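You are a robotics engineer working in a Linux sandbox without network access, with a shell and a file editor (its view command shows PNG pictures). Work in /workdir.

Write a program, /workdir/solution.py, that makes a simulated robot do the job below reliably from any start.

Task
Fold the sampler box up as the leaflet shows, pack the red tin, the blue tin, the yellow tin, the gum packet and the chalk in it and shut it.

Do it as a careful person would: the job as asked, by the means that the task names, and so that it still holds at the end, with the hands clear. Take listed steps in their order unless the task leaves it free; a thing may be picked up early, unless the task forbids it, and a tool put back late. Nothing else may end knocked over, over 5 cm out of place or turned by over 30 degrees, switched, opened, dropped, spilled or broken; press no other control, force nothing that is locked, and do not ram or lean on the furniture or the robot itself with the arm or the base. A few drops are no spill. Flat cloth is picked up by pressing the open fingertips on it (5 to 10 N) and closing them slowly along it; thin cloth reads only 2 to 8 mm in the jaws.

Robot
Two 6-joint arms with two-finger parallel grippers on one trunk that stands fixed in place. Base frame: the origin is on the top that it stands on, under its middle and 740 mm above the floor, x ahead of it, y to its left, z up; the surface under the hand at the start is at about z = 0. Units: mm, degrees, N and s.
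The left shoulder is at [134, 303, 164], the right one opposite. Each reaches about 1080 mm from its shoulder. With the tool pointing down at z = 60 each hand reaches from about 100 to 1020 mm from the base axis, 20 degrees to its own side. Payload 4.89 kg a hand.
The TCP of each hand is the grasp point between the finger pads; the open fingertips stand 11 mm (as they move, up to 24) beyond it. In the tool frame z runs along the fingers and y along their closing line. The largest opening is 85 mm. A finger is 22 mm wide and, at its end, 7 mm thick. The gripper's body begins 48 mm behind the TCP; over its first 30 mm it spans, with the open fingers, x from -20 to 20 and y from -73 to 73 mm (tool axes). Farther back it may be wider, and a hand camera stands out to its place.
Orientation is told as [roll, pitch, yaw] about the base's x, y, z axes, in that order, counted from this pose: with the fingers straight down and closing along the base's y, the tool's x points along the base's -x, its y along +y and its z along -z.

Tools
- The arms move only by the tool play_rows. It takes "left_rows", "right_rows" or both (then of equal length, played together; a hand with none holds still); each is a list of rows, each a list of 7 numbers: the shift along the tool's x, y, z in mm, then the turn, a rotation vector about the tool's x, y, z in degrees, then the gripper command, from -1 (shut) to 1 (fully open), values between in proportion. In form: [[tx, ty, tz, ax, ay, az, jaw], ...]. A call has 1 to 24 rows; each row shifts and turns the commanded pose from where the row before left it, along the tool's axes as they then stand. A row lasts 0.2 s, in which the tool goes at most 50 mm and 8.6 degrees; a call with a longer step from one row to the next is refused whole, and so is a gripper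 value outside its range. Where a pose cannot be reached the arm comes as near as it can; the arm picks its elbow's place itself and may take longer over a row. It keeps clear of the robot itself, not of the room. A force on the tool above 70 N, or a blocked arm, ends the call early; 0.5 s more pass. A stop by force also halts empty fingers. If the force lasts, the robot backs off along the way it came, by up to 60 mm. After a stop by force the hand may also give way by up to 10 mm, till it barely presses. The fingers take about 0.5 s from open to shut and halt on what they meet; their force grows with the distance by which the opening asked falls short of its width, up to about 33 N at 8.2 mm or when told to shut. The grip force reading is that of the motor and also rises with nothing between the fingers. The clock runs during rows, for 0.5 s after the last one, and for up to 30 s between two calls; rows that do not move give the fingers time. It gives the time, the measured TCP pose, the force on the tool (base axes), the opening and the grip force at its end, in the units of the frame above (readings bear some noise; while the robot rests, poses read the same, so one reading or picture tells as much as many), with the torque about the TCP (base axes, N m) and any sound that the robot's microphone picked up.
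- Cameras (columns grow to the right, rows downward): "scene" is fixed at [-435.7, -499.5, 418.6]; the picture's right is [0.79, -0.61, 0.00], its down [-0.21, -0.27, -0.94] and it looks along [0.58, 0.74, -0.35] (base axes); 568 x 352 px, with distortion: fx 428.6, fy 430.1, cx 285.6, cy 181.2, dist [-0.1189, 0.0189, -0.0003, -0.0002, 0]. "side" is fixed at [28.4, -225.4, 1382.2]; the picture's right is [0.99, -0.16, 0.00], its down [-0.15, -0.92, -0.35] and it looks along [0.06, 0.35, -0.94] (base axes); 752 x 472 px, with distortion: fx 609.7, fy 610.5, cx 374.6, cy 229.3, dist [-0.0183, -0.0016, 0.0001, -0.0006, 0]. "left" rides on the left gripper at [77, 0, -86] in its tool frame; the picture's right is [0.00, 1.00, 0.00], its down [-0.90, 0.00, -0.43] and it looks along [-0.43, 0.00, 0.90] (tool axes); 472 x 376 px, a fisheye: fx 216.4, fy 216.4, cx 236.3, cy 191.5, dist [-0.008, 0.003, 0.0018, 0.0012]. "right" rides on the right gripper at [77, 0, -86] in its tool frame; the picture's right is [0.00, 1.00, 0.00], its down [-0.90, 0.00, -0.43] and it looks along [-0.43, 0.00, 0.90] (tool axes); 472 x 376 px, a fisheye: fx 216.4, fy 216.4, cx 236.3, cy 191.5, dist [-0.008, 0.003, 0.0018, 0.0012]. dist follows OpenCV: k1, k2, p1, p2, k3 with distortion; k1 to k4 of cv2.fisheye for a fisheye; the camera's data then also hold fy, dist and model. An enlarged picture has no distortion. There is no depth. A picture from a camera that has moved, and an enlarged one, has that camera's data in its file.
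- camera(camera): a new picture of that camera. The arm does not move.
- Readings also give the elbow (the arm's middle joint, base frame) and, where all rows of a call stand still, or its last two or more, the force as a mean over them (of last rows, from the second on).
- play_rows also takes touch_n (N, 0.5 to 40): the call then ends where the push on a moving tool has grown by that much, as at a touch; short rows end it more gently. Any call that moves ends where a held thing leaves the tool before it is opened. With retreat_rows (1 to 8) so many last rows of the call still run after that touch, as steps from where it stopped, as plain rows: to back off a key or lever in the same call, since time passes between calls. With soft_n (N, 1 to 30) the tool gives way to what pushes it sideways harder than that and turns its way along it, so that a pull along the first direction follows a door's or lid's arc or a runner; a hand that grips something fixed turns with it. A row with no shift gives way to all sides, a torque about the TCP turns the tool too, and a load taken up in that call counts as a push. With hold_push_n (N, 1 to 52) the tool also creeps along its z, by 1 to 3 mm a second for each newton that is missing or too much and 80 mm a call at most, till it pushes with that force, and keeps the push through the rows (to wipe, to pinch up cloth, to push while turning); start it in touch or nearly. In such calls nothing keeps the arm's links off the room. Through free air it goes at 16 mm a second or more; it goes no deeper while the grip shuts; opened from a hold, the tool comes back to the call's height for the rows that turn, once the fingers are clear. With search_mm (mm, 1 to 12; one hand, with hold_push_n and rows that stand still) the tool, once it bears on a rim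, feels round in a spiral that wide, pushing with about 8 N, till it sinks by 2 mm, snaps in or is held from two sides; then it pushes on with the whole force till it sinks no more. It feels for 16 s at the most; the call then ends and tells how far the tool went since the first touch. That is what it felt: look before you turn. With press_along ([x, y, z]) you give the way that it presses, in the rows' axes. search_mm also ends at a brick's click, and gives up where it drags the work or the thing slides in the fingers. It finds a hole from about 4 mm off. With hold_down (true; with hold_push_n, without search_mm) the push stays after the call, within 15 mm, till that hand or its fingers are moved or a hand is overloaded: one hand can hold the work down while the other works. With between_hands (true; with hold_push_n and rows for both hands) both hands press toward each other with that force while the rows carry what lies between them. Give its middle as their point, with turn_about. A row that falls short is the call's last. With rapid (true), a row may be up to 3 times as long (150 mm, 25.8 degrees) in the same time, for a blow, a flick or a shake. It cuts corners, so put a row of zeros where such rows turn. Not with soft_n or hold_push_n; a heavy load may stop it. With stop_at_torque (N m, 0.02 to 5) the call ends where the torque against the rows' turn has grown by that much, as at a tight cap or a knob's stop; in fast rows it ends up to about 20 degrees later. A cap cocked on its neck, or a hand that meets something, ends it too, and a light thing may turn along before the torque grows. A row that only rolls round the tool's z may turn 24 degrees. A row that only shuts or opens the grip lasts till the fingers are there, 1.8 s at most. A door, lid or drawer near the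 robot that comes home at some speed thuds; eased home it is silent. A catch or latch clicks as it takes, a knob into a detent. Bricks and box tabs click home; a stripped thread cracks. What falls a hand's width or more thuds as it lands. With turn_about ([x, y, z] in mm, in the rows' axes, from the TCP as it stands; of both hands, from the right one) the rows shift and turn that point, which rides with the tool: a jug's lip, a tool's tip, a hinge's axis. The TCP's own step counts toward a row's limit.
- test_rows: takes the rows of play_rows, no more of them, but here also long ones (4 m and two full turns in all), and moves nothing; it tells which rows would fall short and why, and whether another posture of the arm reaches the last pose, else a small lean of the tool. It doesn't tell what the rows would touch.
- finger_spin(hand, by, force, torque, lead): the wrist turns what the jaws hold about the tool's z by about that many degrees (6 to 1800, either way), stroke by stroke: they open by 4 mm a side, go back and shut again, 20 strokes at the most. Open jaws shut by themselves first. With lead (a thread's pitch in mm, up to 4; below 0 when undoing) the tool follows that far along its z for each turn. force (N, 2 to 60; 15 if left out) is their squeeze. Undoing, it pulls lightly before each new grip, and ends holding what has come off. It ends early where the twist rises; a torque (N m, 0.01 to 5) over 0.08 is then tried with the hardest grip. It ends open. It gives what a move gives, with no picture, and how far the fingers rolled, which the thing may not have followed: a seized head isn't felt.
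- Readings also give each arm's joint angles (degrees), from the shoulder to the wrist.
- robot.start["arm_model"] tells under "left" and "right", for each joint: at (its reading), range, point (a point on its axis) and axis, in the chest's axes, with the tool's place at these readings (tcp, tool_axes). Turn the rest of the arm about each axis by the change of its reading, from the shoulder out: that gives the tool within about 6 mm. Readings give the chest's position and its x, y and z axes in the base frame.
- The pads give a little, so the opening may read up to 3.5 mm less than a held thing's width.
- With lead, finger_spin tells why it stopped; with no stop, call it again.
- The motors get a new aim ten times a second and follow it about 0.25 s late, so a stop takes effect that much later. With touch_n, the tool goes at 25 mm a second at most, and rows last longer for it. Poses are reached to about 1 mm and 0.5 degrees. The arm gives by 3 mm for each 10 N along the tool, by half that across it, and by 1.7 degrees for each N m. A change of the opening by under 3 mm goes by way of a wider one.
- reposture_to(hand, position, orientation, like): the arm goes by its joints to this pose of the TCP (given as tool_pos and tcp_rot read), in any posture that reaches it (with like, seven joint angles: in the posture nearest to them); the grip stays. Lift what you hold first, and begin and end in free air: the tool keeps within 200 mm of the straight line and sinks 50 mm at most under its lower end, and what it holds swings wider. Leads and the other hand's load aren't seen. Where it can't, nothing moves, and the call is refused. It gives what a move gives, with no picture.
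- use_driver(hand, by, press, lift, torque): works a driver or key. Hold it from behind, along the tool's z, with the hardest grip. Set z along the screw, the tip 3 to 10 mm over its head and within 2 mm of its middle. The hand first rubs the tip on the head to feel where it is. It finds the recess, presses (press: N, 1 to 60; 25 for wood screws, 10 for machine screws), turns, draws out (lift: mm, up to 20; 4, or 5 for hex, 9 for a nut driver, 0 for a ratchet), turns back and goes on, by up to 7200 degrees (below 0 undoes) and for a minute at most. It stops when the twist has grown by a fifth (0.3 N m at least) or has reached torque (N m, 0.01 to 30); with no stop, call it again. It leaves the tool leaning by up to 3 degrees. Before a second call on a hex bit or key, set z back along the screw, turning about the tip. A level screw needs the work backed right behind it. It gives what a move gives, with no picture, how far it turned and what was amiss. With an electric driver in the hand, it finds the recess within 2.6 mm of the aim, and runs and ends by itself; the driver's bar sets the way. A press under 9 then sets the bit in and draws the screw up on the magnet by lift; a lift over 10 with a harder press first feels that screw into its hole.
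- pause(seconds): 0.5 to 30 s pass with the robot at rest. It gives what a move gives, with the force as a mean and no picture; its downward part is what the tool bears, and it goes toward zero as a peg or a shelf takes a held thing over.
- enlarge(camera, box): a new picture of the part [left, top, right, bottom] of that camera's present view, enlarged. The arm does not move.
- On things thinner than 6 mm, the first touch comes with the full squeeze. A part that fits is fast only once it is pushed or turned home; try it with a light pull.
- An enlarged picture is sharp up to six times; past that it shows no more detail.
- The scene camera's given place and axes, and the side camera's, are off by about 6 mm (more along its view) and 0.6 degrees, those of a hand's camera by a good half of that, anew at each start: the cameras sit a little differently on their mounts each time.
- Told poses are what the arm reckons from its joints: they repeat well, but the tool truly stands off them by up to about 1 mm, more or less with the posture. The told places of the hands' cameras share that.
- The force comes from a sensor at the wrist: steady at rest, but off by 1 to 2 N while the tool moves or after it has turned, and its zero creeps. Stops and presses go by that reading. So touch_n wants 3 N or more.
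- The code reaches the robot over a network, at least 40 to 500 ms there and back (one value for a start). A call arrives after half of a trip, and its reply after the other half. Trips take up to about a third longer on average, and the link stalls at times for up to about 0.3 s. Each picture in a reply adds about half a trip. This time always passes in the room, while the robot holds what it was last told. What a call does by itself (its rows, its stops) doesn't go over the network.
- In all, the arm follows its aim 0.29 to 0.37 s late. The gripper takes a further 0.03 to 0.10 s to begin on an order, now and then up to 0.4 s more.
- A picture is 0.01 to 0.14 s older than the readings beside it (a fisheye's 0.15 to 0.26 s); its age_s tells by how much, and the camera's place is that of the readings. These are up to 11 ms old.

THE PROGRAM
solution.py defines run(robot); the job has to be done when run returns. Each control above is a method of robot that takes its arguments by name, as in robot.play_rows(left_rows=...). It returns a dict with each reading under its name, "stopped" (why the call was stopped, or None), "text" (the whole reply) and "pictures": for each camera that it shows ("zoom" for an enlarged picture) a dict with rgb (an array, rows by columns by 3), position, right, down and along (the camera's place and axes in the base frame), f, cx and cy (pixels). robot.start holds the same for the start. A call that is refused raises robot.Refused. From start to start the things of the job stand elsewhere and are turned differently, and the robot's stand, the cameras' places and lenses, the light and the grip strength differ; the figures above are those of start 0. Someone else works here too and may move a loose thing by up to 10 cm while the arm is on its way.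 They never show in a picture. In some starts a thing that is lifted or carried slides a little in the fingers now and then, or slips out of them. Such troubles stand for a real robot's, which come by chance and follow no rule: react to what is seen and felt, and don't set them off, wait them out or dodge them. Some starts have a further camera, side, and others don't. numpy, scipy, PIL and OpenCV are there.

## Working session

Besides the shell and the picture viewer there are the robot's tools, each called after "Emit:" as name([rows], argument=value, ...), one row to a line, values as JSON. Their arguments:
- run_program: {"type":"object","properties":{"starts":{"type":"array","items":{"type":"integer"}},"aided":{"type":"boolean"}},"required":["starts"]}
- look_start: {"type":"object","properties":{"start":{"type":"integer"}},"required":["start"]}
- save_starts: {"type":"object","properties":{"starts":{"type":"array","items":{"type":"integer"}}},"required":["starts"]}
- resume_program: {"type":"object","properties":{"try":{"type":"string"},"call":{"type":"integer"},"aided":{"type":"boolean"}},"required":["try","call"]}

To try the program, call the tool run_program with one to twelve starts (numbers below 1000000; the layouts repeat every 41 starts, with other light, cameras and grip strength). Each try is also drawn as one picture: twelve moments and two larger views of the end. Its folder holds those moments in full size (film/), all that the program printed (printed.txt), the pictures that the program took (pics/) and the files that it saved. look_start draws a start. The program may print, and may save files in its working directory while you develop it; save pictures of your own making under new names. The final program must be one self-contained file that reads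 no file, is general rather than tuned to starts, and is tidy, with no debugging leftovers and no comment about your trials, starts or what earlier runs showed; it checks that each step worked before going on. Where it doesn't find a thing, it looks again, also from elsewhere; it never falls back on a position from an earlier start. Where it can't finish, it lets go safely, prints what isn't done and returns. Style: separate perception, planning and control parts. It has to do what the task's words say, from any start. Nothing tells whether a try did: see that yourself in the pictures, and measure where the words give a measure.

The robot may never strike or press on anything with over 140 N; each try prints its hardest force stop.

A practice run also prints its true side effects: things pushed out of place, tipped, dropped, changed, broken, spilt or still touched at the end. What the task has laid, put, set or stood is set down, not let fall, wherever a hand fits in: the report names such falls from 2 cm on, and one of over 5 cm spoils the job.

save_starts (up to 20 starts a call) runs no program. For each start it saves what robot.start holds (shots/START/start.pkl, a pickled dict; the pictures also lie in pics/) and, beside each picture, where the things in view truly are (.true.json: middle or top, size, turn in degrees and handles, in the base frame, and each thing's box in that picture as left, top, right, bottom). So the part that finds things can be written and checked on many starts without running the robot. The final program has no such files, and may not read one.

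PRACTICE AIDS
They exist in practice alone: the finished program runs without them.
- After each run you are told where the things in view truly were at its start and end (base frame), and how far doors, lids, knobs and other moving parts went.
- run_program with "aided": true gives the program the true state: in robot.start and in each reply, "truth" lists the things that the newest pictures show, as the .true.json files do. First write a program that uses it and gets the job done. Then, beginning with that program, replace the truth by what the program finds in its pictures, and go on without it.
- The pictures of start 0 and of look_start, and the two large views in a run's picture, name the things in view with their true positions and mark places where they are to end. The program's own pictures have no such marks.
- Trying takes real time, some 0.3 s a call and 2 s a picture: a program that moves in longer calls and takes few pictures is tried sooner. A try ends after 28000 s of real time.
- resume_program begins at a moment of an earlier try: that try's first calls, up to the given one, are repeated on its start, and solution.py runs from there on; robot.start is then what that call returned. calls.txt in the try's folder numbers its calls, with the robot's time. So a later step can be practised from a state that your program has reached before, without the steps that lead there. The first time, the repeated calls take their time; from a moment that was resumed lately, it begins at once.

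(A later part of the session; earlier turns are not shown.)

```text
truly, at the start (base frame, mm): sampler box middle [93.0, 216.0, 2.0], turned 166.0 degrees; tin middle [301.0, 408.0, 18.0], turned -100.0 degrees; sampler box inside top [93.0, 214.0, 3.0], turned 166.0 degrees; tin middle [306.0, 338.0, 18.0], turned -85.0 degrees; tin middle [312.0, 268.0, 18.0], turned -70.0 degrees; gum packet middle [318.0, 192.0, 18.0], turned -85.0 degrees; chalk middle [324.0, 109.0, 18.0], turned -85.0 degrees; leaflet middle [509.0, 213.0, 133.0], turned -93.0 degrees; order board middle [312.0, 258.0, 7.0], turned -85.0 degrees; tube socket middle [359.0, -230.0, 21.0], turned -90.0 degrees; sampler box left front ear middle [221.0, 296.0, 2.0], turned to -0.0 degrees (shut 90.0, open 0.0); yoke middle [284.0, -222.0, 16.0], turned -90.0 degrees; sampler box left back ear middle [171.0, 89.0, 2.0], turned to 0.0 degrees (shut 90.0, open 0.0); sampler box inner wall middle [131.0, 372.0, 2.0], turned to 0.0 degrees (shut 90.0, open 0.0); sampler box left side middle [196.0, 191.0, 2.0], turned to 0.0 degrees (shut 90.0, open 0.0)
truly, at the end (base frame, mm): sampler box middle [107.0, 210.0, 2.0], turned 172.0 degrees; tin middle [55.0, 184.0, 12.0], turned -17.0 degrees; sampler box inside top [107.0, 208.0, 3.0], turned 172.0 degrees; tin middle [101.0, 178.0, 12.0], turned 0.0 degrees; tin middle [149.0, 170.0, 12.0], turned 12.0 degrees; gum packet middle [73.0, 240.0, 12.0], turned -8.0 degrees; chalk middle [145.0, 230.0, 12.0], turned -7.0 degrees; sampler box lid middle [107.0, 205.0, 46.0], turned to 92.1 degrees (shut 90.0, open 0.0); sampler box left lid wing middle [184.0, 197.0, 28.0], turned to 87.7 degrees (shut 90.0, open 0.0); sampler box left side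 middle [188.0, 199.0, 26.0], turned to 89.5 degrees (shut 90.0, open 0.0); sampler box left back ear middle [151.0, 125.0, 26.0], turned to 90.0 degrees (shut 90.0, open 0.0); sampler box wall top middle [118.0, 288.0, 50.0], turned to 90.5 degrees (shut 90.0, open 0.0); sampler box back wall middle [96.0, 129.0, 26.0], turned to 90.5 degrees (shut 90.0, open 0.0); sampler box left front ear middle [170.0, 280.0, 26.0], turned to 89.6 degrees (shut 90.0, open 0.0); sampler box lid flap middle [117.0, 278.0, 23.0], turned to 96.9 degrees (shut 90.0, open 0.0); sampler box inner wall middle [118.0, 284.0, 26.0], turned to 88.6 degrees (shut 90.0, open 0.0)
truly, parts that move: sampler box left front ear turns from 90 (shut) to 0 (open) degrees: -0 at the start, -14.3 to 147 on the way, 89.6 at the end; sampler box left back ear turns from 90 (shut) to 0 (open) degrees: 0 at the start, -14.3 to 145.5 on the way, 90 at the end; sampler box inner wall turns from 90 (shut) to 0 (open) degrees: 0 at the start, 0 to 110.2 on the way, 88.6 at the end; sampler box left side turns from 90 (shut) to 0 (open) degrees: 0 at the start, 0 to 141.4 on the way, 89.5 at the end; sampler box right side turns from 90 (shut) to 0 (open) degrees: 0 at the start, 0 to 142.6 on the way, 89.5 at the end; sampler box right back ear turns from 90 (shut) to 0 (open) degrees: 0 at the start, -17.9 to 144.3 on the way, 87.2 at the end; sampler box right front ear turns from 90 (shut) to 0 (open) degrees: -0 at the start, -18 to 143 on the way, 89.6 at the end; sampler box right lid wing turns from 90 (shut) to 0 (open) degrees: 0 at the start, 0 to 96.7 on the way, 87.3 at the end

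start 71: the program ran to its end; ended at 1476 s after 737 calls; force stops 0; side effects: none; picture: runs/055_start71/film.png
truly, at the start (base frame, mm): sampler box middle [104.0, 264.0, 2.0], turned 167.0 degrees; tin middle [343.0, 461.0, 18.0], turned -113.0 degrees; sampler box inside top [103.0, 262.0, 3.0], turned 167.0 degrees; tin middle [334.0, 391.0, 18.0], turned -98.0 degrees; tin middle [325.0, 322.0, 18.0], turned -83.0 degrees; gum packet middle [315.0, 246.0, 18.0], turned -98.0 degrees; chalk middle [304.0, 163.0, 18.0], turned -98.0 degrees; leaflet middle [564.0, 255.0, 133.0], turned -94.0 degrees; painting t-shirt middle [138.0, 724.0, 38.0], its own corners (two of the hem, then the upper outer ends) [[130.0, 804.0, 6.0], [141.0, 732.0, 5.0], [40.0, 675.0, 5.0], [214.0, 779.0, 5.0]], the middle of its top edge [114.0, 636.0, 12.0], 20% lying open; tube socket middle [409.0, -180.0, 21.0], turned -90.0 degrees; basket middle [129.0, 728.0, 35.0], turned 180.0 degrees; yoke middle [334.0, -172.0, 16.0], turned -90.0 degrees; empty paint tube middle [239.0, -148.0, 45.0], turned -90.0 degrees; brass nozzle middle [239.0, -208.0, 29.0], turned -90.0 degrees; sampler box left back ear middle [183.0, 138.0, 2.0], turned to 0.0 degrees (shut 90.0, open 0.0); order board middle [324.0, 312.0, 7.0], turned -98.0 degrees
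truly, at the end (base frame, mm): sampler box middle [105.0, 214.0, 2.0], turned 172.0 degrees; tin middle [52.0, 187.0, 12.0], turned -31.0 degrees; sampler box inside top [105.0, 212.0, 3.0], turned 172.0 degrees; tin middle [99.0, 182.0, 12.0], turned -16.0 degrees; tin middle [144.0, 176.0, 12.0], turned 0.0 degrees; gum packet middle [75.0, 246.0, 12.0], turned -8.0 degrees; chalk middle [145.0, 236.0, 12.0], turned -8.0 degrees; sampler box lid middle [105.0, 209.0, 47.0], turned to 91.7 degrees (shut 90.0, open 0.0); sampler box left lid wing middle [182.0, 201.0, 28.0], turned to 87.7 degrees (shut 90.0, open 0.0); sampler box left side middle [186.0, 203.0, 26.0], turned to 89.4 degrees (shut 90.0, open 0.0); sampler box left back ear middle [149.0, 129.0, 26.0], turned to 90.0 degrees (shut 90.0, open 0.0); sampler box wall top middle [116.0, 292.0, 50.0], turned to 90.4 degrees (shut 90.0, open 0.0); sampler box back wall middle [94.0, 133.0, 26.0], turned to 90.5 degrees (shut 90.0, open 0.0); sampler box left front ear middle [168.0, 285.0, 26.0], turned to 89.6 degrees (shut 90.0, open 0.0); sampler box lid flap middle [114.0, 282.0, 24.0], turned to 97.0 degrees (shut 90.0, open 0.0); sampler box inner wall middle [115.0, 288.0, 26.0], turned to 88.8 degrees (shut 90.0, open 0.0)
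truly, parts that move: sampler box left back ear turns from 90 (shut) to 0 (open) degrees: 0 at the start, -15.7 to 145 on the way, 90 at the end; sampler box back wall turns from 90 (shut) to 0 (open) degrees: -0 at the start, -1.6 to 90.5 on the way, 90.5 at the end; sampler box lid turns from 90 (shut) to 0 (open) degrees: 0 at the start, -1.2 to 91.7 on the way, 91.7 at the end; sampler box left lid wing turns from 90 (shut) to 0 (open) degrees: 0 at the start, 0 to 95.2 on the way, 87.7 at the end; sampler box right back ear turns from 90 (shut) to 0 (open) degrees: 0 at the start, -15.8 to 145.5 on the way, 90 at the end; sampler box right lid wing turns from 90 (shut) to 0 (open) degrees: 0 at the start, 0 to 97 on the way, 87.7 at the end; sampler box left side turns from 90 (shut) to 0 (open) degrees: 0 at the start, 0 to 141.8 on the way, 89.4 at the end; sampler box lid flap turns from 90 (shut) to 0 (open) degrees: 0 at the start, -0.4 to 164.9 on the way, 97 at the end

start 72: the program ran to its end; ended at 1441 s after 735 calls; force stops 0; side effects: none; picture: runs/055_start72/film.png
truly, at the start (base frame, mm): sampler box middle [55.0, 252.0, 2.0], turned -176.0 degrees; tin middle [272.0, 416.0, 18.0], turned -103.0 degrees; sampler box inside top [55.0, 250.0, 3.0], turned -176.0 degrees; tin middle [274.0, 346.0, 18.0], turned -88.0 degrees; tin middle [276.0, 276.0, 18.0], turned -73.0 degrees; gum packet middle [279.0, 199.0, 18.0], turned -88.0 degrees; chalk middle [281.0, 116.0, 18.0], turned -88.0 degrees; leaflet middle [482.0, 200.0, 133.0], turned -86.0 degrees; tube socket middle [359.0, -230.0, 21.0], turned -90.0 degrees; painting t-shirt middle [88.0, 674.0, 38.0], its own corners (two of the hem, then the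 upper outer ends) [[80.0, 754.0, 6.0], [91.0, 682.0, 5.0], [-10.0, 625.0, 5.0], [164.0, 729.0, 5.0]], the middle of its top edge [64.0, 586.0, 12.0], 20% lying open; order board middle [277.0, 266.0, 7.0], turned -88.0 degrees; sampler box left lid wing middle [165.0, 50.0, 2.0], turned to 0.0 degrees (shut 90.0, open 0.0); yoke middle [284.0, -222.0, 16.0], turned -90.0 degrees; basket middle [79.0, 678.0, 35.0], turned 180.0 degrees; sampler box left back ear middle [168.0, 155.0, 2.0], turned to 0.0 degrees (shut 90.0, open 0.0); empty paint tube middle [189.0, -198.0, 45.0], turned -90.0 degrees
truly, at the end (base frame, mm): sampler box middle [105.0, 208.0, 2.0], turned 172.0 degrees; sampler box inside top [104.0, 207.0, 3.0], turned 172.0 degrees; tin middle [97.0, 175.0, 12.0], turned -6.0 degrees; tin middle [144.0, 168.0, 12.0], turned 9.0 degrees; gum packet middle [72.0, 237.0, 12.0], turned -9.0 degrees; chalk middle [143.0, 228.0, 12.0], turned -8.0 degrees; sampler box lid middle [104.0, 204.0, 46.0], turned to 92.0 degrees (shut 90.0, open 0.0); sampler box left lid wing middle [181.0, 195.0, 28.0], turned to 87.7 degrees (shut 90.0, open 0.0); sampler box left side middle [185.0, 197.0, 26.0], turned to 89.4 degrees (shut 90.0, open 0.0); sampler box left back ear middle [148.0, 123.0, 26.0], turned to 90.0 degrees (shut 90.0, open 0.0); sampler box wall top middle [116.0, 286.0, 50.0], turned to 90.9 degrees (shut 90.0, open 0.0); sampler box back wall middle [93.0, 128.0, 26.0], turned to 90.5 degrees (shut 90.0, open 0.0); sampler box left front ear middle [168.0, 278.0, 26.0], turned to 89.6 degrees (shut 90.0, open 0.0); sampler box lid flap middle [114.0, 276.0, 23.0], turned to 97.5 degrees (shut 90.0, open 0.0); sampler box inner wall middle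 [115.0, 282.0, 26.0], turned to 88.2 degrees (shut 90.0, open 0.0); sampler box front wall middle [116.0, 289.0, 26.0], turned to 89.4 degrees (shut 90.0, open 0.0)
truly, parts that move: sampler box left lid wing turns from 90 (shut) to 0 (open) degrees: 0 at the start, 0 to 95.6 on the way, 87.7 at the end; sampler box left back ear turns from 90 (shut) to 0 (open) degrees: 0 at the start, -12.3 to 143.9 on the way, 90 at the end; sampler box back wall turns from 90 (shut) to 0 (open) degrees: -0 at the start, -1.2 to 90.5 on the way, 90.5 at the end; sampler box lid turns from 90 (shut) to 0 (open) degrees: 0 at the start, -1.4 to 92 on the way, 92 at the end; sampler box left side turns from 90 (shut) to 0 (open) degrees: 0 at the start, 0 to 140.4 on the way, 89.4 at the end; sampler box lid flap turns from 90 (shut) to 0 (open) degrees: 0 at the start, 0 to 165.9 on the way, 97.5 at the end; sampler box right lid wing turns from 90 (shut) to 0 (open) degrees: 0 at the start, 0 to 95 on the way, 87.3 at the end; sampler box right side turns from 90 (shut) to 0 (open) degrees: 0 at the start, 0 to 142.2 on the way, 89.5 at the end

start 73: the program ran to its end; ended at 1557 s after 767 calls; force stops 0; side effects: none; picture: runs/055_start73/film.png
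truly, at the start (base frame, mm): sampler box middle [79.0, 253.0, 2.0], turned 167.0 degrees; tin middle [254.0, 1.0, 18.0], turned 63.0 degrees; sampler box inside top [78.0, 252.0, 3.0], turned 167.0 degrees; tin middle [269.0, 69.0, 18.0], turned 78.0 degrees; tin middle [284.0, 137.0, 18.0], turned 93.0 degrees; gum packet middle [300.0, 213.0, 18.0], turned 78.0 degrees; chalk middle [318.0, 294.0, 18.0], turned 78.0 degrees; leaflet middle [530.0, 181.0, 133.0], turned -83.0 degrees; order board middle [286.0, 147.0, 7.0], turned 78.0 degrees; tube socket middle [359.0, -230.0, 21.0], turned -90.0 degrees; yoke middle [284.0, -222.0, 16.0], turned -90.0 degrees; sampler box left back ear middle [159.0, 128.0, 2.0], turned to 0.0 degrees (shut 90.0, open 0.0); sampler box left side middle [182.0, 230.0, 2.0], turned to 0.0 degrees (shut 90.0, open 0.0); sampler box left lid wing middle [126.0, 28.0, 2.0], turned to 0.0 degrees (shut 90.0, open 0.0); empty paint tube middle [189.0, -198.0, 45.0], turned -90.0 degrees
truly, at the end (base frame, mm): sampler box middle [106.0, 210.0, 2.0], turned 172.0 degrees; sampler box inside top [106.0, 209.0, 3.0], turned 172.0 degrees; tin middle [52.0, 183.0, 12.0], turned 175.0 degrees; gum packet middle [144.0, 232.0, 12.0], turned 173.0 degrees; chalk middle [74.0, 240.0, 12.0], turned 172.0 degrees; sampler box lid middle [106.0, 206.0, 47.0], turned to 91.5 degrees (shut 90.0, open 0.0); sampler box left lid wing middle [183.0, 198.0, 28.0], turned to 87.7 degrees (shut 90.0, open 0.0); sampler box left side middle [187.0, 199.0, 26.0], turned to 89.4 degrees (shut 90.0, open 0.0); sampler box left back ear middle [150.0, 125.0, 26.0], turned to 90.0 degrees (shut 90.0, open 0.0); sampler box wall top middle [117.0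, 288.0, 50.0], turned to 90.3 degrees (shut 90.0, open 0.0); sampler box back wall middle [95.0, 130.0, 26.0], turned to 90.5 degrees (shut 90.0, open 0.0); sampler box left front ear middle [169.0, 281.0, 26.0], turned to 89.6 degrees (shut 90.0, open 0.0); sampler box lid flap middle [116.0, 278.0, 25.0], turned to 97.5 degrees (shut 90.0, open 0.0); sampler box inner wall middle [117.0, 284.0, 26.0], turned to 88.8 degrees (shut 90.0, open 0.0); sampler box front wall middle [118.0, 291.0, 26.0], turned to 89.4 degrees (shut 90.0, open 0.0); sampler box right back ear middle [41.0, 141.0, 26.0], turned to 90.0 degrees (shut 90.0, open 0.0)
truly, parts that move: sampler box left back ear turns from 90 (shut) to 0 (open) degrees: 0 at the start, -10.6 to 144.7 on the way, 90 at the end; sampler box left side turns from 90 (shut) to 0 (open) degrees: 0 at the start, 0 to 139.6 on the way, 89.4 at the end; sampler box left lid wing turns from 90 (shut) to 0 (open) degrees: 0 at the start, 0 to 99.7 on the way, 87.7 at the end; sampler box lid turns from 90 (shut) to 0 (open) degrees: 0 at the start, -1.3 to 91.5 on the way, 91.5 at the end; sampler box back wall turns from 90 (shut) to 0 (open) degrees: -0 at the start, -1.3 to 90.5 on the way, 90.5 at the end; sampler box right lid wing turns from 90 (shut) to 0 (open) degrees: 0 at the start, 0 to 93.9 on the way, 87.2 at the end; sampler box right back ear turns from 90 (shut) to 0 (open) degrees: 0 at the start, -18.7 to 141.6 on the way, 90 at the end; sampler box lid flap turns from 90 (shut) to 0 (open) degrees: 0 at the start, 0 to 165.8 on the way, 97.5 at the end

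start 74: the program ran to its end; ended at 1403 s after 728 calls; force stops 0; side effects: none; picture: runs/055_start74/film.png
truly, at the start (base frame, mm): sampler box middle [62.0, 257.0, 2.0], turned 162.0 degrees; tin middle [301.0, 76.0, 18.0], turned 80.0 degrees; sampler box inside top [62.0, 255.0, 3.0], turned 162.0 degrees; tin middle [295.0, 146.0, 18.0], turned 95.0 degrees; tin middle [289.0, 215.0, 18.0], turned 110.0 degrees; gum packet middle [282.0, 292.0, 18.0], turned 95.0 degrees; chalk middle [275.0, 375.0, 18.0], turned 95.0 degrees; leaflet middle [533.0, 187.0, 133.0], turned -95.0 degrees; tube socket middle [359.0, -230.0, 21.0], turned -90.0 degrees; order board middle [288.0, 225.0, 7.0], turned 95.0 degrees; yoke middle [284.0, -222.0, 16.0], turned -90.0 degrees; empty paint tube middle [189.0, -198.0, 45.0], turned -90.0 degrees
truly, at the end (base frame, mm): sampler box middle [105.0, 211.0, 2.0], turned 172.0 degrees; tin middle [148.0, 172.0, 12.0], turned 162.0 degrees; sampler box inside top [105.0, 210.0, 3.0], turned 172.0 degrees; tin middle [100.0, 180.0, 12.0], turned 177.0 degrees; tin middle [50.0, 186.0, 12.0], turned -168.0 degrees; gum packet middle [145.0, 232.0, 12.0], turned 172.0 degrees; chalk middle [73.0, 242.0, 12.0], turned 172.0 degrees; sampler box lid middle [104.0, 207.0, 46.0], turned to 92.1 degrees (shut 90.0, open 0.0); sampler box left lid wing middle [182.0, 198.0, 28.0], turned to 87.8 degrees (shut 90.0, open 0.0); sampler box left side middle [186.0, 200.0, 26.0], turned to 89.5 degrees (shut 90.0, open 0.0); sampler box left back ear middle [148.0, 126.0, 26.0], turned to 90.0 degrees (shut 90.0, open 0.0); sampler box wall top middle [116.0, 289.0, 49.0], turned to 91.2 degrees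 (shut 90.0, open 0.0); sampler box back wall middle [93.0, 131.0, 26.0], turned to 90.5 degrees (shut 90.0, open 0.0); sampler box left front ear middle [168.0, 281.0, 26.0], turned to 89.6 degrees (shut 90.0, open 0.0); sampler box lid flap middle [115.0, 279.0, 23.0], turned to 97.0 degrees (shut 90.0, open 0.0); sampler box inner wall middle [116.0, 285.0, 26.0], turned to 88.0 degrees (shut 90.0, open 0.0)
truly, parts that move: sampler box back wall turns from 90 (shut) to 0 (open) degrees: -0 at the start, -1 to 90.5 on the way, 90.5 at the end; sampler box lid turns from 90 (shut) to 0 (open) degrees: -0 at the start, -1.5 to 92.1 on the way, 92.1 at the end; sampler box right back ear turns from 90 (shut) to 0 (open) degrees: 0 at the start, -17 to 145.9 on the way, 87 at the end; sampler box right lid wing turns from 90 (shut) to 0 (open) degrees: 0 at the start, 0 to 96.2 on the way, 87.3 at the end; sampler box left lid wing turns from 90 (shut) to 0 (open) degrees: 0 at the start, 0 to 96.3 on the way, 87.8 at the end; sampler box left back ear turns from 90 (shut) to 0 (open) degrees: 0 at the start, -13.7 to 144.3 on the way, 90 at the end; sampler box lid flap turns from 90 (shut) to 0 (open) degrees: 0 at the start, 0 to 165 on the way, 97 at the end; sampler box right side turns from 90 (shut) to 0 (open) degrees: 0 at the start, 0 to 142.2 on the way, 89.5 at the end

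start 77: the program ran to its end; ended at 958 s after 534 calls; force stops 0; side effects: none; picture: runs/055_start77/film.png
truly, at the start (base frame, mm): sampler box middle [53.0, 226.0, 2.0], turned -161.0 degrees; tin middle [279.0, 191.0, 18.0], turned 68.0 degrees; sampler box inside top [54.0, 224.0, 3.0], turned -161.0 degrees; tin middle [287.0, 261.0, 18.0], turned 83.0 degrees; tin middle [295.0, 330.0, 18.0], turned 98.0 degrees; gum packet middle [304.0, 407.0, 18.0], turned 83.0 degrees; chalk middle [314.0, 489.0, 18.0], turned 83.0 degrees; leaflet middle [524.0, 234.0, 133.0], turned -85.0 degrees; painting t-shirt middle [88.0, 674.0, 38.0], its own corners (two of the hem, then the upper outer ends) [[80.0, 754.0, 6.0], [91.0, 682.0, 5.0], [-10.0, 625.0, 5.0], [164.0, 729.0, 5.0]], the middle of its top edge [64.0, 586.0, 12.0], 20% lying open; basket middle [79.0, 678.0, 35.0], turned 180.0 degrees; sampler box left lid wing middle [213.0, 60.0, 2.0], turned to 0.0 degrees (shut 90.0, open 0.0); tube socket middle [359.0, -230.0, 21.0], turned -90.0 degrees; sampler box left back ear middle [188.0, 162.0, 2.0], turned to 0.0 degrees (shut 90.0, open 0.0); yoke middle [284.0, -222.0, 16.0], turned -90.0 degrees; order board middle [297.0, 340.0, 7.0], turned 83.0 degrees; sampler box lid flap middle [154.0, -59.0, 2.0], turned to 0.0 degrees (shut 90.0, open 0.0)
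truly, at the end (base frame, mm): sampler box middle [22.0, 188.0, 2.0], turned 84.0 degrees; tin middle [280.0, 191.0, 18.0], turned 68.0 degrees; sampler box inside top [21.0, 188.0, 3.0], turned 84.0 degrees; tin middle [288.0, 261.0, 18.0], turned 83.0 degrees; tin middle [296.0, 330.0, 18.0], turned 98.0 degrees; gum packet middle [305.0, 407.0, 18.0], turned 83.0 degrees; chalk middle [314.0, 489.0, 18.0], turned 83.0 degrees; sampler box inner wall middle [118.0, 179.0, 66.0], turned to 61.5 degrees (shut 90.0, open 0.0); sampler box wall top middle [131.0, 178.0, 45.0], turned to 11.2 degrees (shut 90.0, open 0.0); sampler box right back ear middle [-53.0, 255.0, 30.0], turned to 83.1 degrees (shut 90.0, open 0.0); sampler box front wall middle [117.0, 179.0, 22.0], turned to 56.4 degrees (shut 90.0, open 0.0); sampler box left front ear middle [97.0, 124.0, 30.0], turned to 84.9 degrees (shut 90.0, open 0.0); sampler box right front ear middle [108.0, 237.0, 30.0], turned to 86.2 degrees (shut 90.0, open 0.0); sampler box left back ear middle [-64.0, 137.0, 30.0], turned to 83.8 degrees (shut 90.0, open 0.0); sampler box back wall middle [-83.0, 198.0, 2.0], turned to -0.1 degrees (shut 90.0, open 0.0); sampler box lid middle [-183.0, 208.0, 0.0], turned to -1.3 degrees (shut 90.0, open 0.0)
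truly, parts that move: sampler box left lid wing turns from 90 (shut) to 0 (open) degrees: 0 at the start, 0 to 0.1 on the way, 0.1 at the end; sampler box left back ear turns from 90 (shut) to 0 (open) degrees: 0 at the start, -10.2 to 144.6 on the way, 83.8 at the end; sampler box lid flap turns from 90 (shut) to 0 (open) degrees: 0 at the start, 0 to 0 on the way, -0 at the end; sampler box back wall turns from 90 (shut) to 0 (open) degrees: -0 at the start, -0.9 to 0.4 on the way, -0.1 at the end; sampler box left side turns from 90 (shut) to 0 (open) degrees: 0 at the start, -0.1 to 139.4 on the way, 80.2 at the end; sampler box lid turns from 90 (shut) to 0 (open) degrees: 0 at the start, -1.4 to 0.2 on the way, -1.3 at the end; sampler box right back ear turns from 90 (shut) to 0 (open) degrees: 0 at the start, -17 to 143.7 on the way, 83.1 at the end; sampler box right front ear turns from 90 (shut) to 0 (open) degrees: -0 at the start, -17.1 to 147.5 on the way, 86.2 at the end

start 79: the program ran to its end; ended at 1378 s after 721 calls; force stops 0; side effects: none; picture: runs/055_start79/film.png
truly, at the start (base frame, mm): sampler box middle [55.0, 200.0, 2.0], turned 144.0 degrees; tin middle [291.0, 147.0, 18.0], turned 75.0 degrees; sampler box inside top [54.0, 198.0, 3.0], turned 144.0 degrees; tin middle [291.0, 217.0, 18.0], turned 90.0 degrees; tin middle [291.0, 287.0, 18.0], turned 105.0 degrees; gum packet middle [291.0, 364.0, 18.0], turned 90.0 degrees; chalk middle [291.0, 447.0, 18.0], turned 90.0 degrees; leaflet middle [459.0, 269.0, 133.0], turned -90.0 degrees; painting t-shirt middle [88.0, 674.0, 38.0], its own corners (two of the hem, then the upper outer ends) [[80.0, 754.0, 6.0], [91.0, 682.0, 5.0], [-10.0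, 625.0, 5.0], [164.0, 729.0, 5.0]], the middle of its top edge [64.0, 586.0, 12.0], 20% lying open; basket middle [79.0, 678.0, 35.0], turned 180.0 degrees; tube socket middle [359.0, -230.0, 21.0], turned -90.0 degrees; yoke middle [284.0, -222.0, 16.0], turned -90.0 degrees; order board middle [291.0, 297.0, 7.0], turned 90.0 degrees; sampler box left front ear middle [204.0, 224.0, 2.0], turned to -0.0 degrees (shut 90.0, open 0.0); empty paint tube middle [189.0, -198.0, 45.0], turned -90.0 degrees
truly, at the end (base frame, mm): sampler box middle [106.0, 212.0, 2.0], turned 172.0 degrees; tin middle [149.0, 170.0, 12.0], turned 157.0 degrees; sampler box inside top [106.0, 210.0, 3.0], turned 172.0 degrees; tin middle [99.0, 178.0, 12.0], turned 172.0 degrees; tin middle [53.0, 185.0, 12.0], turned -173.0 degrees; gum packet middle [143.0, 232.0, 12.0], turned 172.0 degrees; chalk middle [75.0, 241.0, 12.0], turned 172.0 degrees; sampler box lid middle [105.0, 208.0, 46.0], turned to 91.8 degrees (shut 90.0, open 0.0); sampler box left lid wing middle [182.0, 199.0, 28.0], turned to 87.7 degrees (shut 90.0, open 0.0); sampler box left side middle [187.0, 201.0, 26.0], turned to 89.4 degrees (shut 90.0, open 0.0); sampler box left back ear middle [149.0, 127.0, 26.0], turned to 90.0 degrees (shut 90.0, open 0.0); sampler box wall top middle [117.0, 290.0, 50.0], turned to 91.0 degrees (shut 90.0, open 0.0); sampler box back wall middle [94.0, 132.0, 26.0], turned to 90.5 degrees (shut 90.0, open 0.0); sampler box left front ear middle [169.0, 282.0, 26.0], turned to 89.6 degrees (shut 90.0, open 0.0); sampler box lid flap middle [115.0, 280.0, 24.0], turned to 98.3 degrees (shut 90.0, open 0.0); sampler box inner wall middle [116.0, 286.0, 26.0], turned to 88.1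 degrees (shut 90.0, open 0.0)
truly, parts that move: sampler box left front ear turns from 90 (shut) to 0 (open) degrees: -0 at the start, -16.9 to 144.9 on the way, 89.6 at the end; sampler box left side turns from 90 (shut) to 0 (open) degrees: -0 at the start, -0 to 142.2 on the way, 89.4 at the end; sampler box left back ear turns from 90 (shut) to 0 (open) degrees: 0 at the start, -16.8 to 144.6 on the way, 90 at the end; sampler box back wall turns from 90 (shut) to 0 (open) degrees: -0 at the start, -0.8 to 90.5 on the way, 90.5 at the end; sampler box front wall turns from 90 (shut) to 0 (open) degrees: -0 at the start, -0 to 90 on the way, 89.4 at the end; sampler box left lid wing turns from 90 (shut) to 0 (open) degrees: 0 at the start, 0 to 96.6 on the way, 87.7 at the end; sampler box wall top turns from 90 (shut) to 0 (open) degrees: -0 at the start, -0 to 97.1 on the way, 91 at the end; sampler box lid turns from 90 (shut) to 0 (open) degrees: -0 at the start, -1.5 to 91.8 on the way, 91.8 at the end

start 80: the program ran to its end; ended at 1386 s after 771 calls; force stops 0; side effects: none; picture: runs/055_start80/film.png
truly, at the start (base frame, mm): sampler box middle [51.0, 222.0, 2.0], turned 164.0 degrees; tin middle [285.0, 474.0, 18.0], turned -95.0 degrees; sampler box inside top [51.0, 220.0, 3.0], turned 164.0 degrees; tin middle [297.0, 405.0, 18.0], turned -80.0 degrees; tin middle [309.0, 335.0, 18.0], turned -65.0 degrees; gum packet middle [321.0, 260.0, 18.0], turned -80.0 degrees; chalk middle [335.0, 178.0, 18.0], turned -80.0 degrees; painting t-shirt middle [88.0, 674.0, 38.0], its own corners (two of the hem, then the upper outer ends) [[80.0, 754.0, 6.0], [91.0, 682.0, 5.0], [-10.0, 625.0, 5.0], [164.0, 729.0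, 5.0]], the middle of its top edge [64.0, 586.0, 12.0], 20% lying open; leaflet middle [516.0, 190.0, 133.0], turned -88.0 degrees; basket middle [79.0, 678.0, 35.0], turned 180.0 degrees; sampler box left back ear middle [124.0, 92.0, 2.0], turned to 0.0 degrees (shut 90.0, open 0.0); sampler box left side middle [153.0, 193.0, 2.0], turned to -0.0 degrees (shut 90.0, open 0.0); tube socket middle [359.0, -230.0, 21.0], turned -90.0 degrees; order board middle [310.0, 326.0, 7.0], turned -80.0 degrees; empty paint tube middle [189.0, -198.0, 45.0], turned -90.0 degrees; yoke middle [284.0, -222.0, 16.0], turned -90.0 degrees
truly, at the end (base frame, mm): sampler box middle [105.0, 212.0, 2.0], turned 171.0 degrees; sampler box inside top [105.0, 211.0, 3.0], turned 171.0 degrees; tin middle [100.0, 178.0, 12.0], turned 0.0 degrees; tin middle [146.0, 170.0, 12.0], turned 18.0 degrees; gum packet middle [75.0, 240.0, 12.0], turned -9.0 degrees; chalk middle [143.0, 231.0, 12.0], turned -8.0 degrees; sampler box lid middle [105.0, 208.0, 47.0], turned to 91.6 degrees (shut 90.0, open 0.0); sampler box left lid wing middle [182.0, 198.0, 28.0], turned to 87.7 degrees (shut 90.0, open 0.0); sampler box left side middle [186.0, 200.0, 26.0], turned to 89.4 degrees (shut 90.0, open 0.0); sampler box left back ear middle [148.0, 127.0, 26.0], turned to 90.0 degrees (shut 90.0, open 0.0); sampler box wall top middle [117.0, 290.0, 49.0], turned to 91.2 degrees (shut 90.0, open 0.0); sampler box back wall middle [93.0, 132.0, 26.0], turned to 90.5 degrees (shut 90.0, open 0.0); sampler box left front ear middle [169.0, 282.0, 26.0], turned to 89.6 degrees (shut 90.0, open 0.0); sampler box lid flap middle [116.0, 280.0, 25.0], turned to 96.0 degrees (shut 90.0, open 0.0);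 sampler box inner wall middle [117.0, 286.0, 26.0], turned to 87.9 degrees (shut 90.0, open 0.0); sampler box front wall middle [118.0, 293.0, 26.0], turned to 89.4 degrees (shut 90.0, open 0.0)
truly, parts that move: sampler box left back ear turns from 90 (shut) to 0 (open) degrees: 0 at the start, -14.5 to 145.2 on the way, 90 at the end; sampler box left side turns from 90 (shut) to 0 (open) degrees: -0 at the start, -0 to 141.5 on the way, 89.4 at the end; sampler box left front ear turns from 90 (shut) to 0 (open) degrees: -0 at the start, -14.6 to 146.8 on the way, 89.6 at the end; sampler box back wall turns from 90 (shut) to 0 (open) degrees: -0 at the start, -1.5 to 90.5 on the way, 90.5 at the end; sampler box left lid wing turns from 90 (shut) to 0 (open) degrees: 0 at the start, 0 to 96.1 on the way, 87.7 at the end; sampler box front wall turns from 90 (shut) to 0 (open) degrees: -0 at the start, -0 to 90.1 on the way, 89.4 at the end; sampler box lid turns from 90 (shut) to 0 (open) degrees: -0 at the start, -1.2 to 91.6 on the way, 91.6 at the end; sampler box wall top turns from 90 (shut) to 0 (open) degrees: -0 at the start, -0 to 97.7 on the way, 91.2 at the end
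```

```bash
cd /workdir && cp solution.py v055.py; for s in 67 77; do echo == $s; grep -v 'SHORT\| q \|room' runs/055_start$s/log.txt | tail -32 | cut -c1-200; done; for s in 45 49 68 71 72 73 74 79 80; do echo == $s; grep -v ' S \[\|STEP\|room\|BLANK\|click\|END\|folded\|SHORT\| q ' runs/055_start$s/log.txt | cut -c1-170; done
```

```text
== 67
0 STEP find the blank t=0
39 BLANK [ 56.8 200.8 -26.8]  | err [ 0.  -0.8 -0.1]  edge -100.0 [-0.8 -0.5  3.5  0.2 -0.1 -0.5] [ 1.5 -0.9 -1.5  0.4 -0.1 -0. ]
39 STEP find the things t=66
45 STEP fold up the sides and their ears t=80
84 S [ 55.6 200.1 -26.8] s+=82 | err [-0.1 -0.2 -0.1]  3s
104 S [  9.9 179.8  -7.7]  | err [ 0.6 -0.4  0.1]  1s
145 S [ 11.6 180.3  -7.3] e--=-6 s-=83 e-+=-6 | err [ 0.  -0.9  0.1] s-:-4 e-+:6 e--:6 2s
166 S [ 26.2 187.  -95.8]  | err [ 0.6 -1.  -0.2] e-+:6 e--:6 1s
193 S [ 26.  186.4 -95.7] e++=86 | err [ 0.6 -1.  -0.2] e-+:6 e--:6 4s
220 S [ 26.  186.  -95.8] e-+=84 | err [ 0.3 -0.8 -0.1] e--:6 3s
251 S [ 26.2 186.1 -95.7] e--=84 | err [ 0.4 -0.6 -0.2]  3s
281 S [ 26.3 186.  -95.8] e+-=84 | err [ 0.5 -0.6 -0.2]  4s
281 STEP lock the front wall t=528
323   !! None click, click [ 0.9  1.3 -2.6]
339 S [  94.5  161.  -108. ] s+=90 e++=90 s-=90 front=89 top=94 e-+=90 inner=86 | err [-0.9 -0.3 -0.3]  4s
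339 STEP crease the lid t=655
359 S [103.3 205.6 -91.9]  | err [ 0.2 -0.4 -0.1]  1s
398 S [103.4 203.5 -92.5] w+=53 | err [-0.3 -0.5 -0.3] w+:-3 3s
434 S [103.3 204.3 -92.4] w-=54 | err [-0.3 -0.5 -0. ]  2s
472 S [104.7 206.6 -91.9] flap=99 | err [-0.6 -0.1  0.1]  2s
501 S [122.2 207.1 -91.9] lid=17 | err [-19.2   0.1  -0. ] lid:-10 3s
501 STEP pack the red tin t=959
528 S [104.9 207.7 -91.9] back=45 | err [-1.8 -0.5 -0. ] lid:-9 1s
530   !! None thud [3.1 0.6 1.1]
532 PRINT Gave up: a move was stopped: the aim was not reached. Not done: pack the red tin; pack the blue tin; pack the yellow tin; pack the gum packet; pack the chalk; check the packing; shut the lid
534 END t=1015 real 1359
== 77
45 STEP fold up the sides and their ears t=76
68 S [ 43.2 153.2  17.6]  | err [-0.1  0.3  0.2]  3s
92 S [ 44.  143.4  17.4]  | err [0.  0.2 0.2]  1s
130 S [ 43.1 141.9  17.1] s+=81 | err [-0.   0.4  0.4]  2s
150 S [ 10.6 180.1  -8.1]  | err [0.1 0.  0.3]  1s
189 S [ 11.6 180.7  -7.8] e-+=-5 s-=83 e--=-5 | err [ 0.  -0.2  0.4] s-:-5 e-+:5 e--:5 2s
210 S [ 26.2 186.5 -95.5]  | err [ 0.3 -0.4  0.1] e-+:5 e--:5 1s
240 S [ 26.2 186.  -95.4] e++=85 | err [ 0.3 -0.2 -0. ] e-+:5 e--:5 4s
270 S [ 26.  185.8 -95.5] e-+=85 | err [-0.2 -0.1  0. ] e--:5 4s
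301 S [ 26.  186.2 -95.6] e--=84 | err [ 0.1 -0.3  0.2]  4s
332 S [ 26.7 186.7 -95.6] e+-=84 | err [-0.2 -0.3  0.1]  3s
332 STEP lock the front wall t=580
363   !! stopped in row 24 (right hand): the force on the tool changed by as mu None [-2.  -1.9  3.3]
363 PRINT Trying again: a move was stopped: stopped in row 24 (right hand): the force on the tool changed by as much as was asked; the commanded pose now lies on the row's line, as far along as the to
373 S [ 73.1 173.8 -89.3] front=33 top=6 inner=28 | err [-57.6  -3.2  -0.7] front:-6 top:-6 inner:-29 17s
378   GLANCE says moved 85
378 PRINT Trying again: the box has been moved
383 S [ 97.9 176.5 -88.4] front=40 inner=43 | err [-78.1  -8.1  -0.2] front:-16 top:-10 inner:-45 s+:7 s-:-8 1s
403 S [104.7 178.3 -96. ]  | err [ 0.  -0.2 -0. ] front:-11 top:-8 inner:-43 4s
420 S [ 27.  187.9 -96.3]  | err [-0.7 -0.4  0.1] front:-15 top:-11 inner:-46 1s
441   !! stopped in row 18 (right hand): the force on the tool changed by as mu None [1.  0.  4.6]
441 PRINT Trying again: a move was stopped: stopped in row 18 (right hand): the force on the tool changed by as much as was asked; the commanded pose now lies on the row's line, as far along as the to
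451 S [ 23.  188.3 -95.8] front=51 top=11 inner=61 | err [-0.3 -0.2  0.1] top:42 inner:-43 4s
474   !! stopped in row 15 (right hand): the force on the tool changed by as mu None [ 0.1 -1.9  4.6]
474 PRINT Trying again: a move was stopped: stopped in row 15 (right hand): the force on the tool changed by as much as was asked; the commanded pose now lies on the row's line, as far along as the to
484 S [ 14.3 188.8 -95. ] front=55 | err [-0.6 -0.   0.1] top:17 inner:-16 4s
504 S [ 26.9 188.1 -96.2] front=43 | err [ 1.4 -0.7  0.1] top:16 inner:-15 1s
522   !! stopped in row 15 (right hand): the force on the tool changed by as mu None [ 0.4 -2.4  5.1]
522 PRINT Trying again: a move was stopped: stopped in row 15 (right hand): the force on the tool changed by as much as was asked; the commanded pose now lies on the row's line, as far along as the to
532 S [ 22.3 188.1 -95.6] front=56 | err [-2.  -0.1  0.3] top:6 inner:-5 3s
532 PRINT Gave up: it has not worked in several tries. Not done: lock the front wall; crease the lid; pack the red tin; pack the blue tin; pack the yellow tin; pack the gum packet; pack the chalk; che
534 END t=958 real 1411
== 45
== 49
== 68
601 PRINT Trying again: the gum packet is not in the jaws
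== 71
== 72
== 73
== 74
== 79
== 80
554 PRINT Trying again: the blue tin is not in the jaws
729   !! stopped in row 18 (right hand): the force on the tool changed by as mu None [0.  0.  2.8]
729 PRINT Trying again: a move was stopped: stopped in row 18 (right hand): the force on the tool changed by as much as was asked; the commanded pose now lies on the row'
746   !! stopped in row 7 (right hand): the force on the tool changed by as muc None [ 0.6 -0.7 -0.1]
746 PRINT Trying again: a move was stopped: stopped in row 7 (right hand): the force on the tool changed by as much as was asked; the commanded pose now lies on the row's
```

```bash
cd /workdir && cat src/d_ctrl.py; cat runs/055_start67/printed.txt | tail; ls runs/055_start67
```

```text
# ----------------------------------------------------------------------------
# Control
# ----------------------------------------------------------------------------

class Arms:
    """Moves the hands along poses in the base frame and keeps track of what they were told."""

    def __init__(self, robot):
        self.robot = robot
        self.reading = robot.start
        self.aim = {hand: self.measured(hand) for hand in HANDS}
        self.tare = {hand: np.zeros(3) for hand in HANDS}
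        self.hurdles = None
        self.sounds = ""

    def call(self, control, **arguments):
        try:
            reply = getattr(self.robot, control)(**arguments)
        except self.robot.Refused as refusal:
            raise Trouble(f"{control} was refused: {refusal}")
        self.reading = {**self.reading, **reply}
        self.sounds += str(reply.get("heard") or "")
        return reply

    def measured(self, hand):
        axes = Rotation.from_euler("xyz", self.reading[hand + "_tcp_rot"], degrees=True).as_matrix() @ FINGERS_DOWN
        return Pose(np.array(self.reading[hand + "_tool_pos"], float), axes,
                    min(self.reading[hand + "_finger_gap"], WIDEST))

    def force(self, hand):
        return np.array(self.reading[hand + "_ft_force"]) - self.tare[hand]

    def rebase(self, hand):
        self.aim[hand] = self.measured(hand)._replace(gap=self.aim[hand].gap)

    def rows(self, stations, step, swing):
        """Yield (a row for each hand, their poses after it, the number of stations passed)."""
        here = dict(self.aim)
        for done, goals in enumerate(stations):
            moves = {hand: np.r_[goal.p - here[hand].p,
                                 Rotation.from_matrix(here[hand].R.T @ goal.R).as_rotvec(degrees=True),
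                                 goal.gap - here[hand].gap] for hand, goal in goals.items()}
            count = 1 + int(max(max(np.linalg.norm(m[:3]) / step, np.linalg.norm(m[3:6]) / swing) for m in moves.values()))
            for i in range(count):
                row = {}
                for hand, move in moves.items():
                    (p, axes, gap), part = here[hand], move / count
                    row[hand] = np.r_[axes.T @ part[:3], part[3:6], np.clip(2 * (gap + part[6]) / WIDEST - 1, -1, 1)].tolist()
                    here[hand] = Pose(p + part[:3], axes @ turn(part[3:6], 1), gap + part[6])
                yield row, dict(here), done + (i == count - 1)

    def together(self, courses, step=46, swing=8.4, guard=None):
        """Take the hands through their poses side by side, `step` mm and `swing` degrees a row at the most.

        With `guard` the move is given up where the push grows by that much.
        """
        stations = [dict(zip(courses, poses)) for poses in zip(*courses.values())]
        while stations:
            rows, passed, done = zip(*itertools.islice(self.rows(stations, step, swing), 24))
            self.call("play_rows", **{hand + "_rows": [row[hand] for row in rows] for hand in courses},
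                      **({"touch_n": guard} if guard else {}))
            off = [max(np.linalg.norm(self.measured(hand).p - poses[hand].p) for hand in courses) for poses in passed]
            stopped = self.reading["stopped"] or (off[-1] > 25 and "the aim was not reached")
            if not stopped:
                self.aim, stations = passed[-1], stations[done[-1]:]
                continue
            for hand in courses:
                self.rebase(hand)
            if "left the tool" not in stopped:
                raise Trouble("a move was stopped: " + stopped)
            stations = stations[done[np.argmin(off)]:]

    def follow(self, hand, poses, step=46, swing=8.4, guard=None):
        self.together({hand: poses}, step, swing, guard)

    def approach(self, hand, pose):
        """Go warily to a pose just short of touch, take out what is left of the way, and zero the force there."""
        self.follow(hand, [pose], 20, guard=12)
        for _ in range(3):
            if np.linalg.norm(self.measured(hand).p - pose.p) < 0.4:
                break
            self.rebase(hand)
            self.follow(hand, [pose])
        self.wait(0.5)
        self.tare[hand] = np.array(self.reading[hand + "_ft_force"])

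    def shift(self, hand, by, step=46):
        self.follow(hand, [shifted(self.aim[hand], by)], step)

    def jaws(self, hand, gap):
        self.follow(hand, [self.aim[hand]._replace(gap=gap)] * 2)

    def wait(self, seconds):
        self.call("pause", seconds=seconds)

    def press(self, hand, direction, newtons, reach):
        """Advance until the hand pushes with that force. Tells whether it did within `reach`."""
        gone = 0
        while gone < reach:
            missing = newtons + self.force(hand) @ direction
            if missing < 0.15 * newtons:
                return True
            stride = np.clip(missing / 4.5, 0.7, 7)
            self.shift(hand, direction * stride, 3)
            gone += stride
        return False

    def lower(self, hand, pose):
        """Lower what the hand holds until it stands. Tells how far above the pose that was."""
        try:
            self.follow(hand, [shifted(pose, -Z)], 4, guard=5)
        except Trouble:
            self.rebase(hand)
        return self.measured(hand).p[2] - pose.p[2]

    def ways(self, goals, steady):
        """A free way for one hand after the other. Unless `steady`, a hand in the way may step aside first."""
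        plans = [[(hand, goals[hand]) for hand in order] for order in itertools.permutations(goals)]
        for refuge, hand in itertools.product(() if steady else (STANDBY, ASIDE), HANDS):
            plans.append([(hand, refuge[hand]._replace(gap=self.aim[hand].gap))]
                         + [(h, goals[h]) for h in (OTHER[hand], hand) if h in goals])
        for apart, plan in itertools.product((28, 18, 8), plans):
            at, ways = dict(self.aim), []
            for hand, goal in plan:
                way = free_way(hand, at[hand], goal, at[OTHER[hand]], apart, self.hurdles)
                if way is None:
                    break
                at[hand] = goal
                ways.append((hand, way))
            else:
                return ways
        raise Trouble("there is no free way for the hands")

    def bring(self, steady=False, **goals):
        """Take the hands through free air to their goals. A move that falls short is planned anew from there."""
        for last_try in (False, False, True):
            ways = self.ways(goals, steady)
            try:
                for hand, way in ways:
                    self.rebase(hand)
                    self.follow(hand, way)
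                return
            except Trouble:
                if last_try or self.reading["stopped"]:
                    raise


class Eyes:
    """Takes pictures with the hands' cameras and keeps what is known of their mounts."""

    def __init__(self, arms):
        self.arms = arms
        self.mounts = {hand: np.zeros(6) for hand in HANDS}

    def look(self, hands=HANDS):
        self.arms.wait(0.5)
        poses = {hand: self.arms.measured(hand) for hand in HANDS}
        bodies = {hand: links(hand, joints(hand, pose), pose.gap)[1] for hand, pose in poses.items()}
        return [View(hand, self.arms.call("camera", camera=hand)["pictures"][hand], self.mounts[hand],
                     (np.vstack([bodies[hand][:-1], bodies[OTHER[hand]], MAST]),
                      np.r_[LINK_RADIUS[:-1], LINK_RADIUS, MAST_RADIUS])) for hand in hands]


calls.txt
film
film.png
log.txt
pics
printed.txt
rec.pkl
solution.py
```

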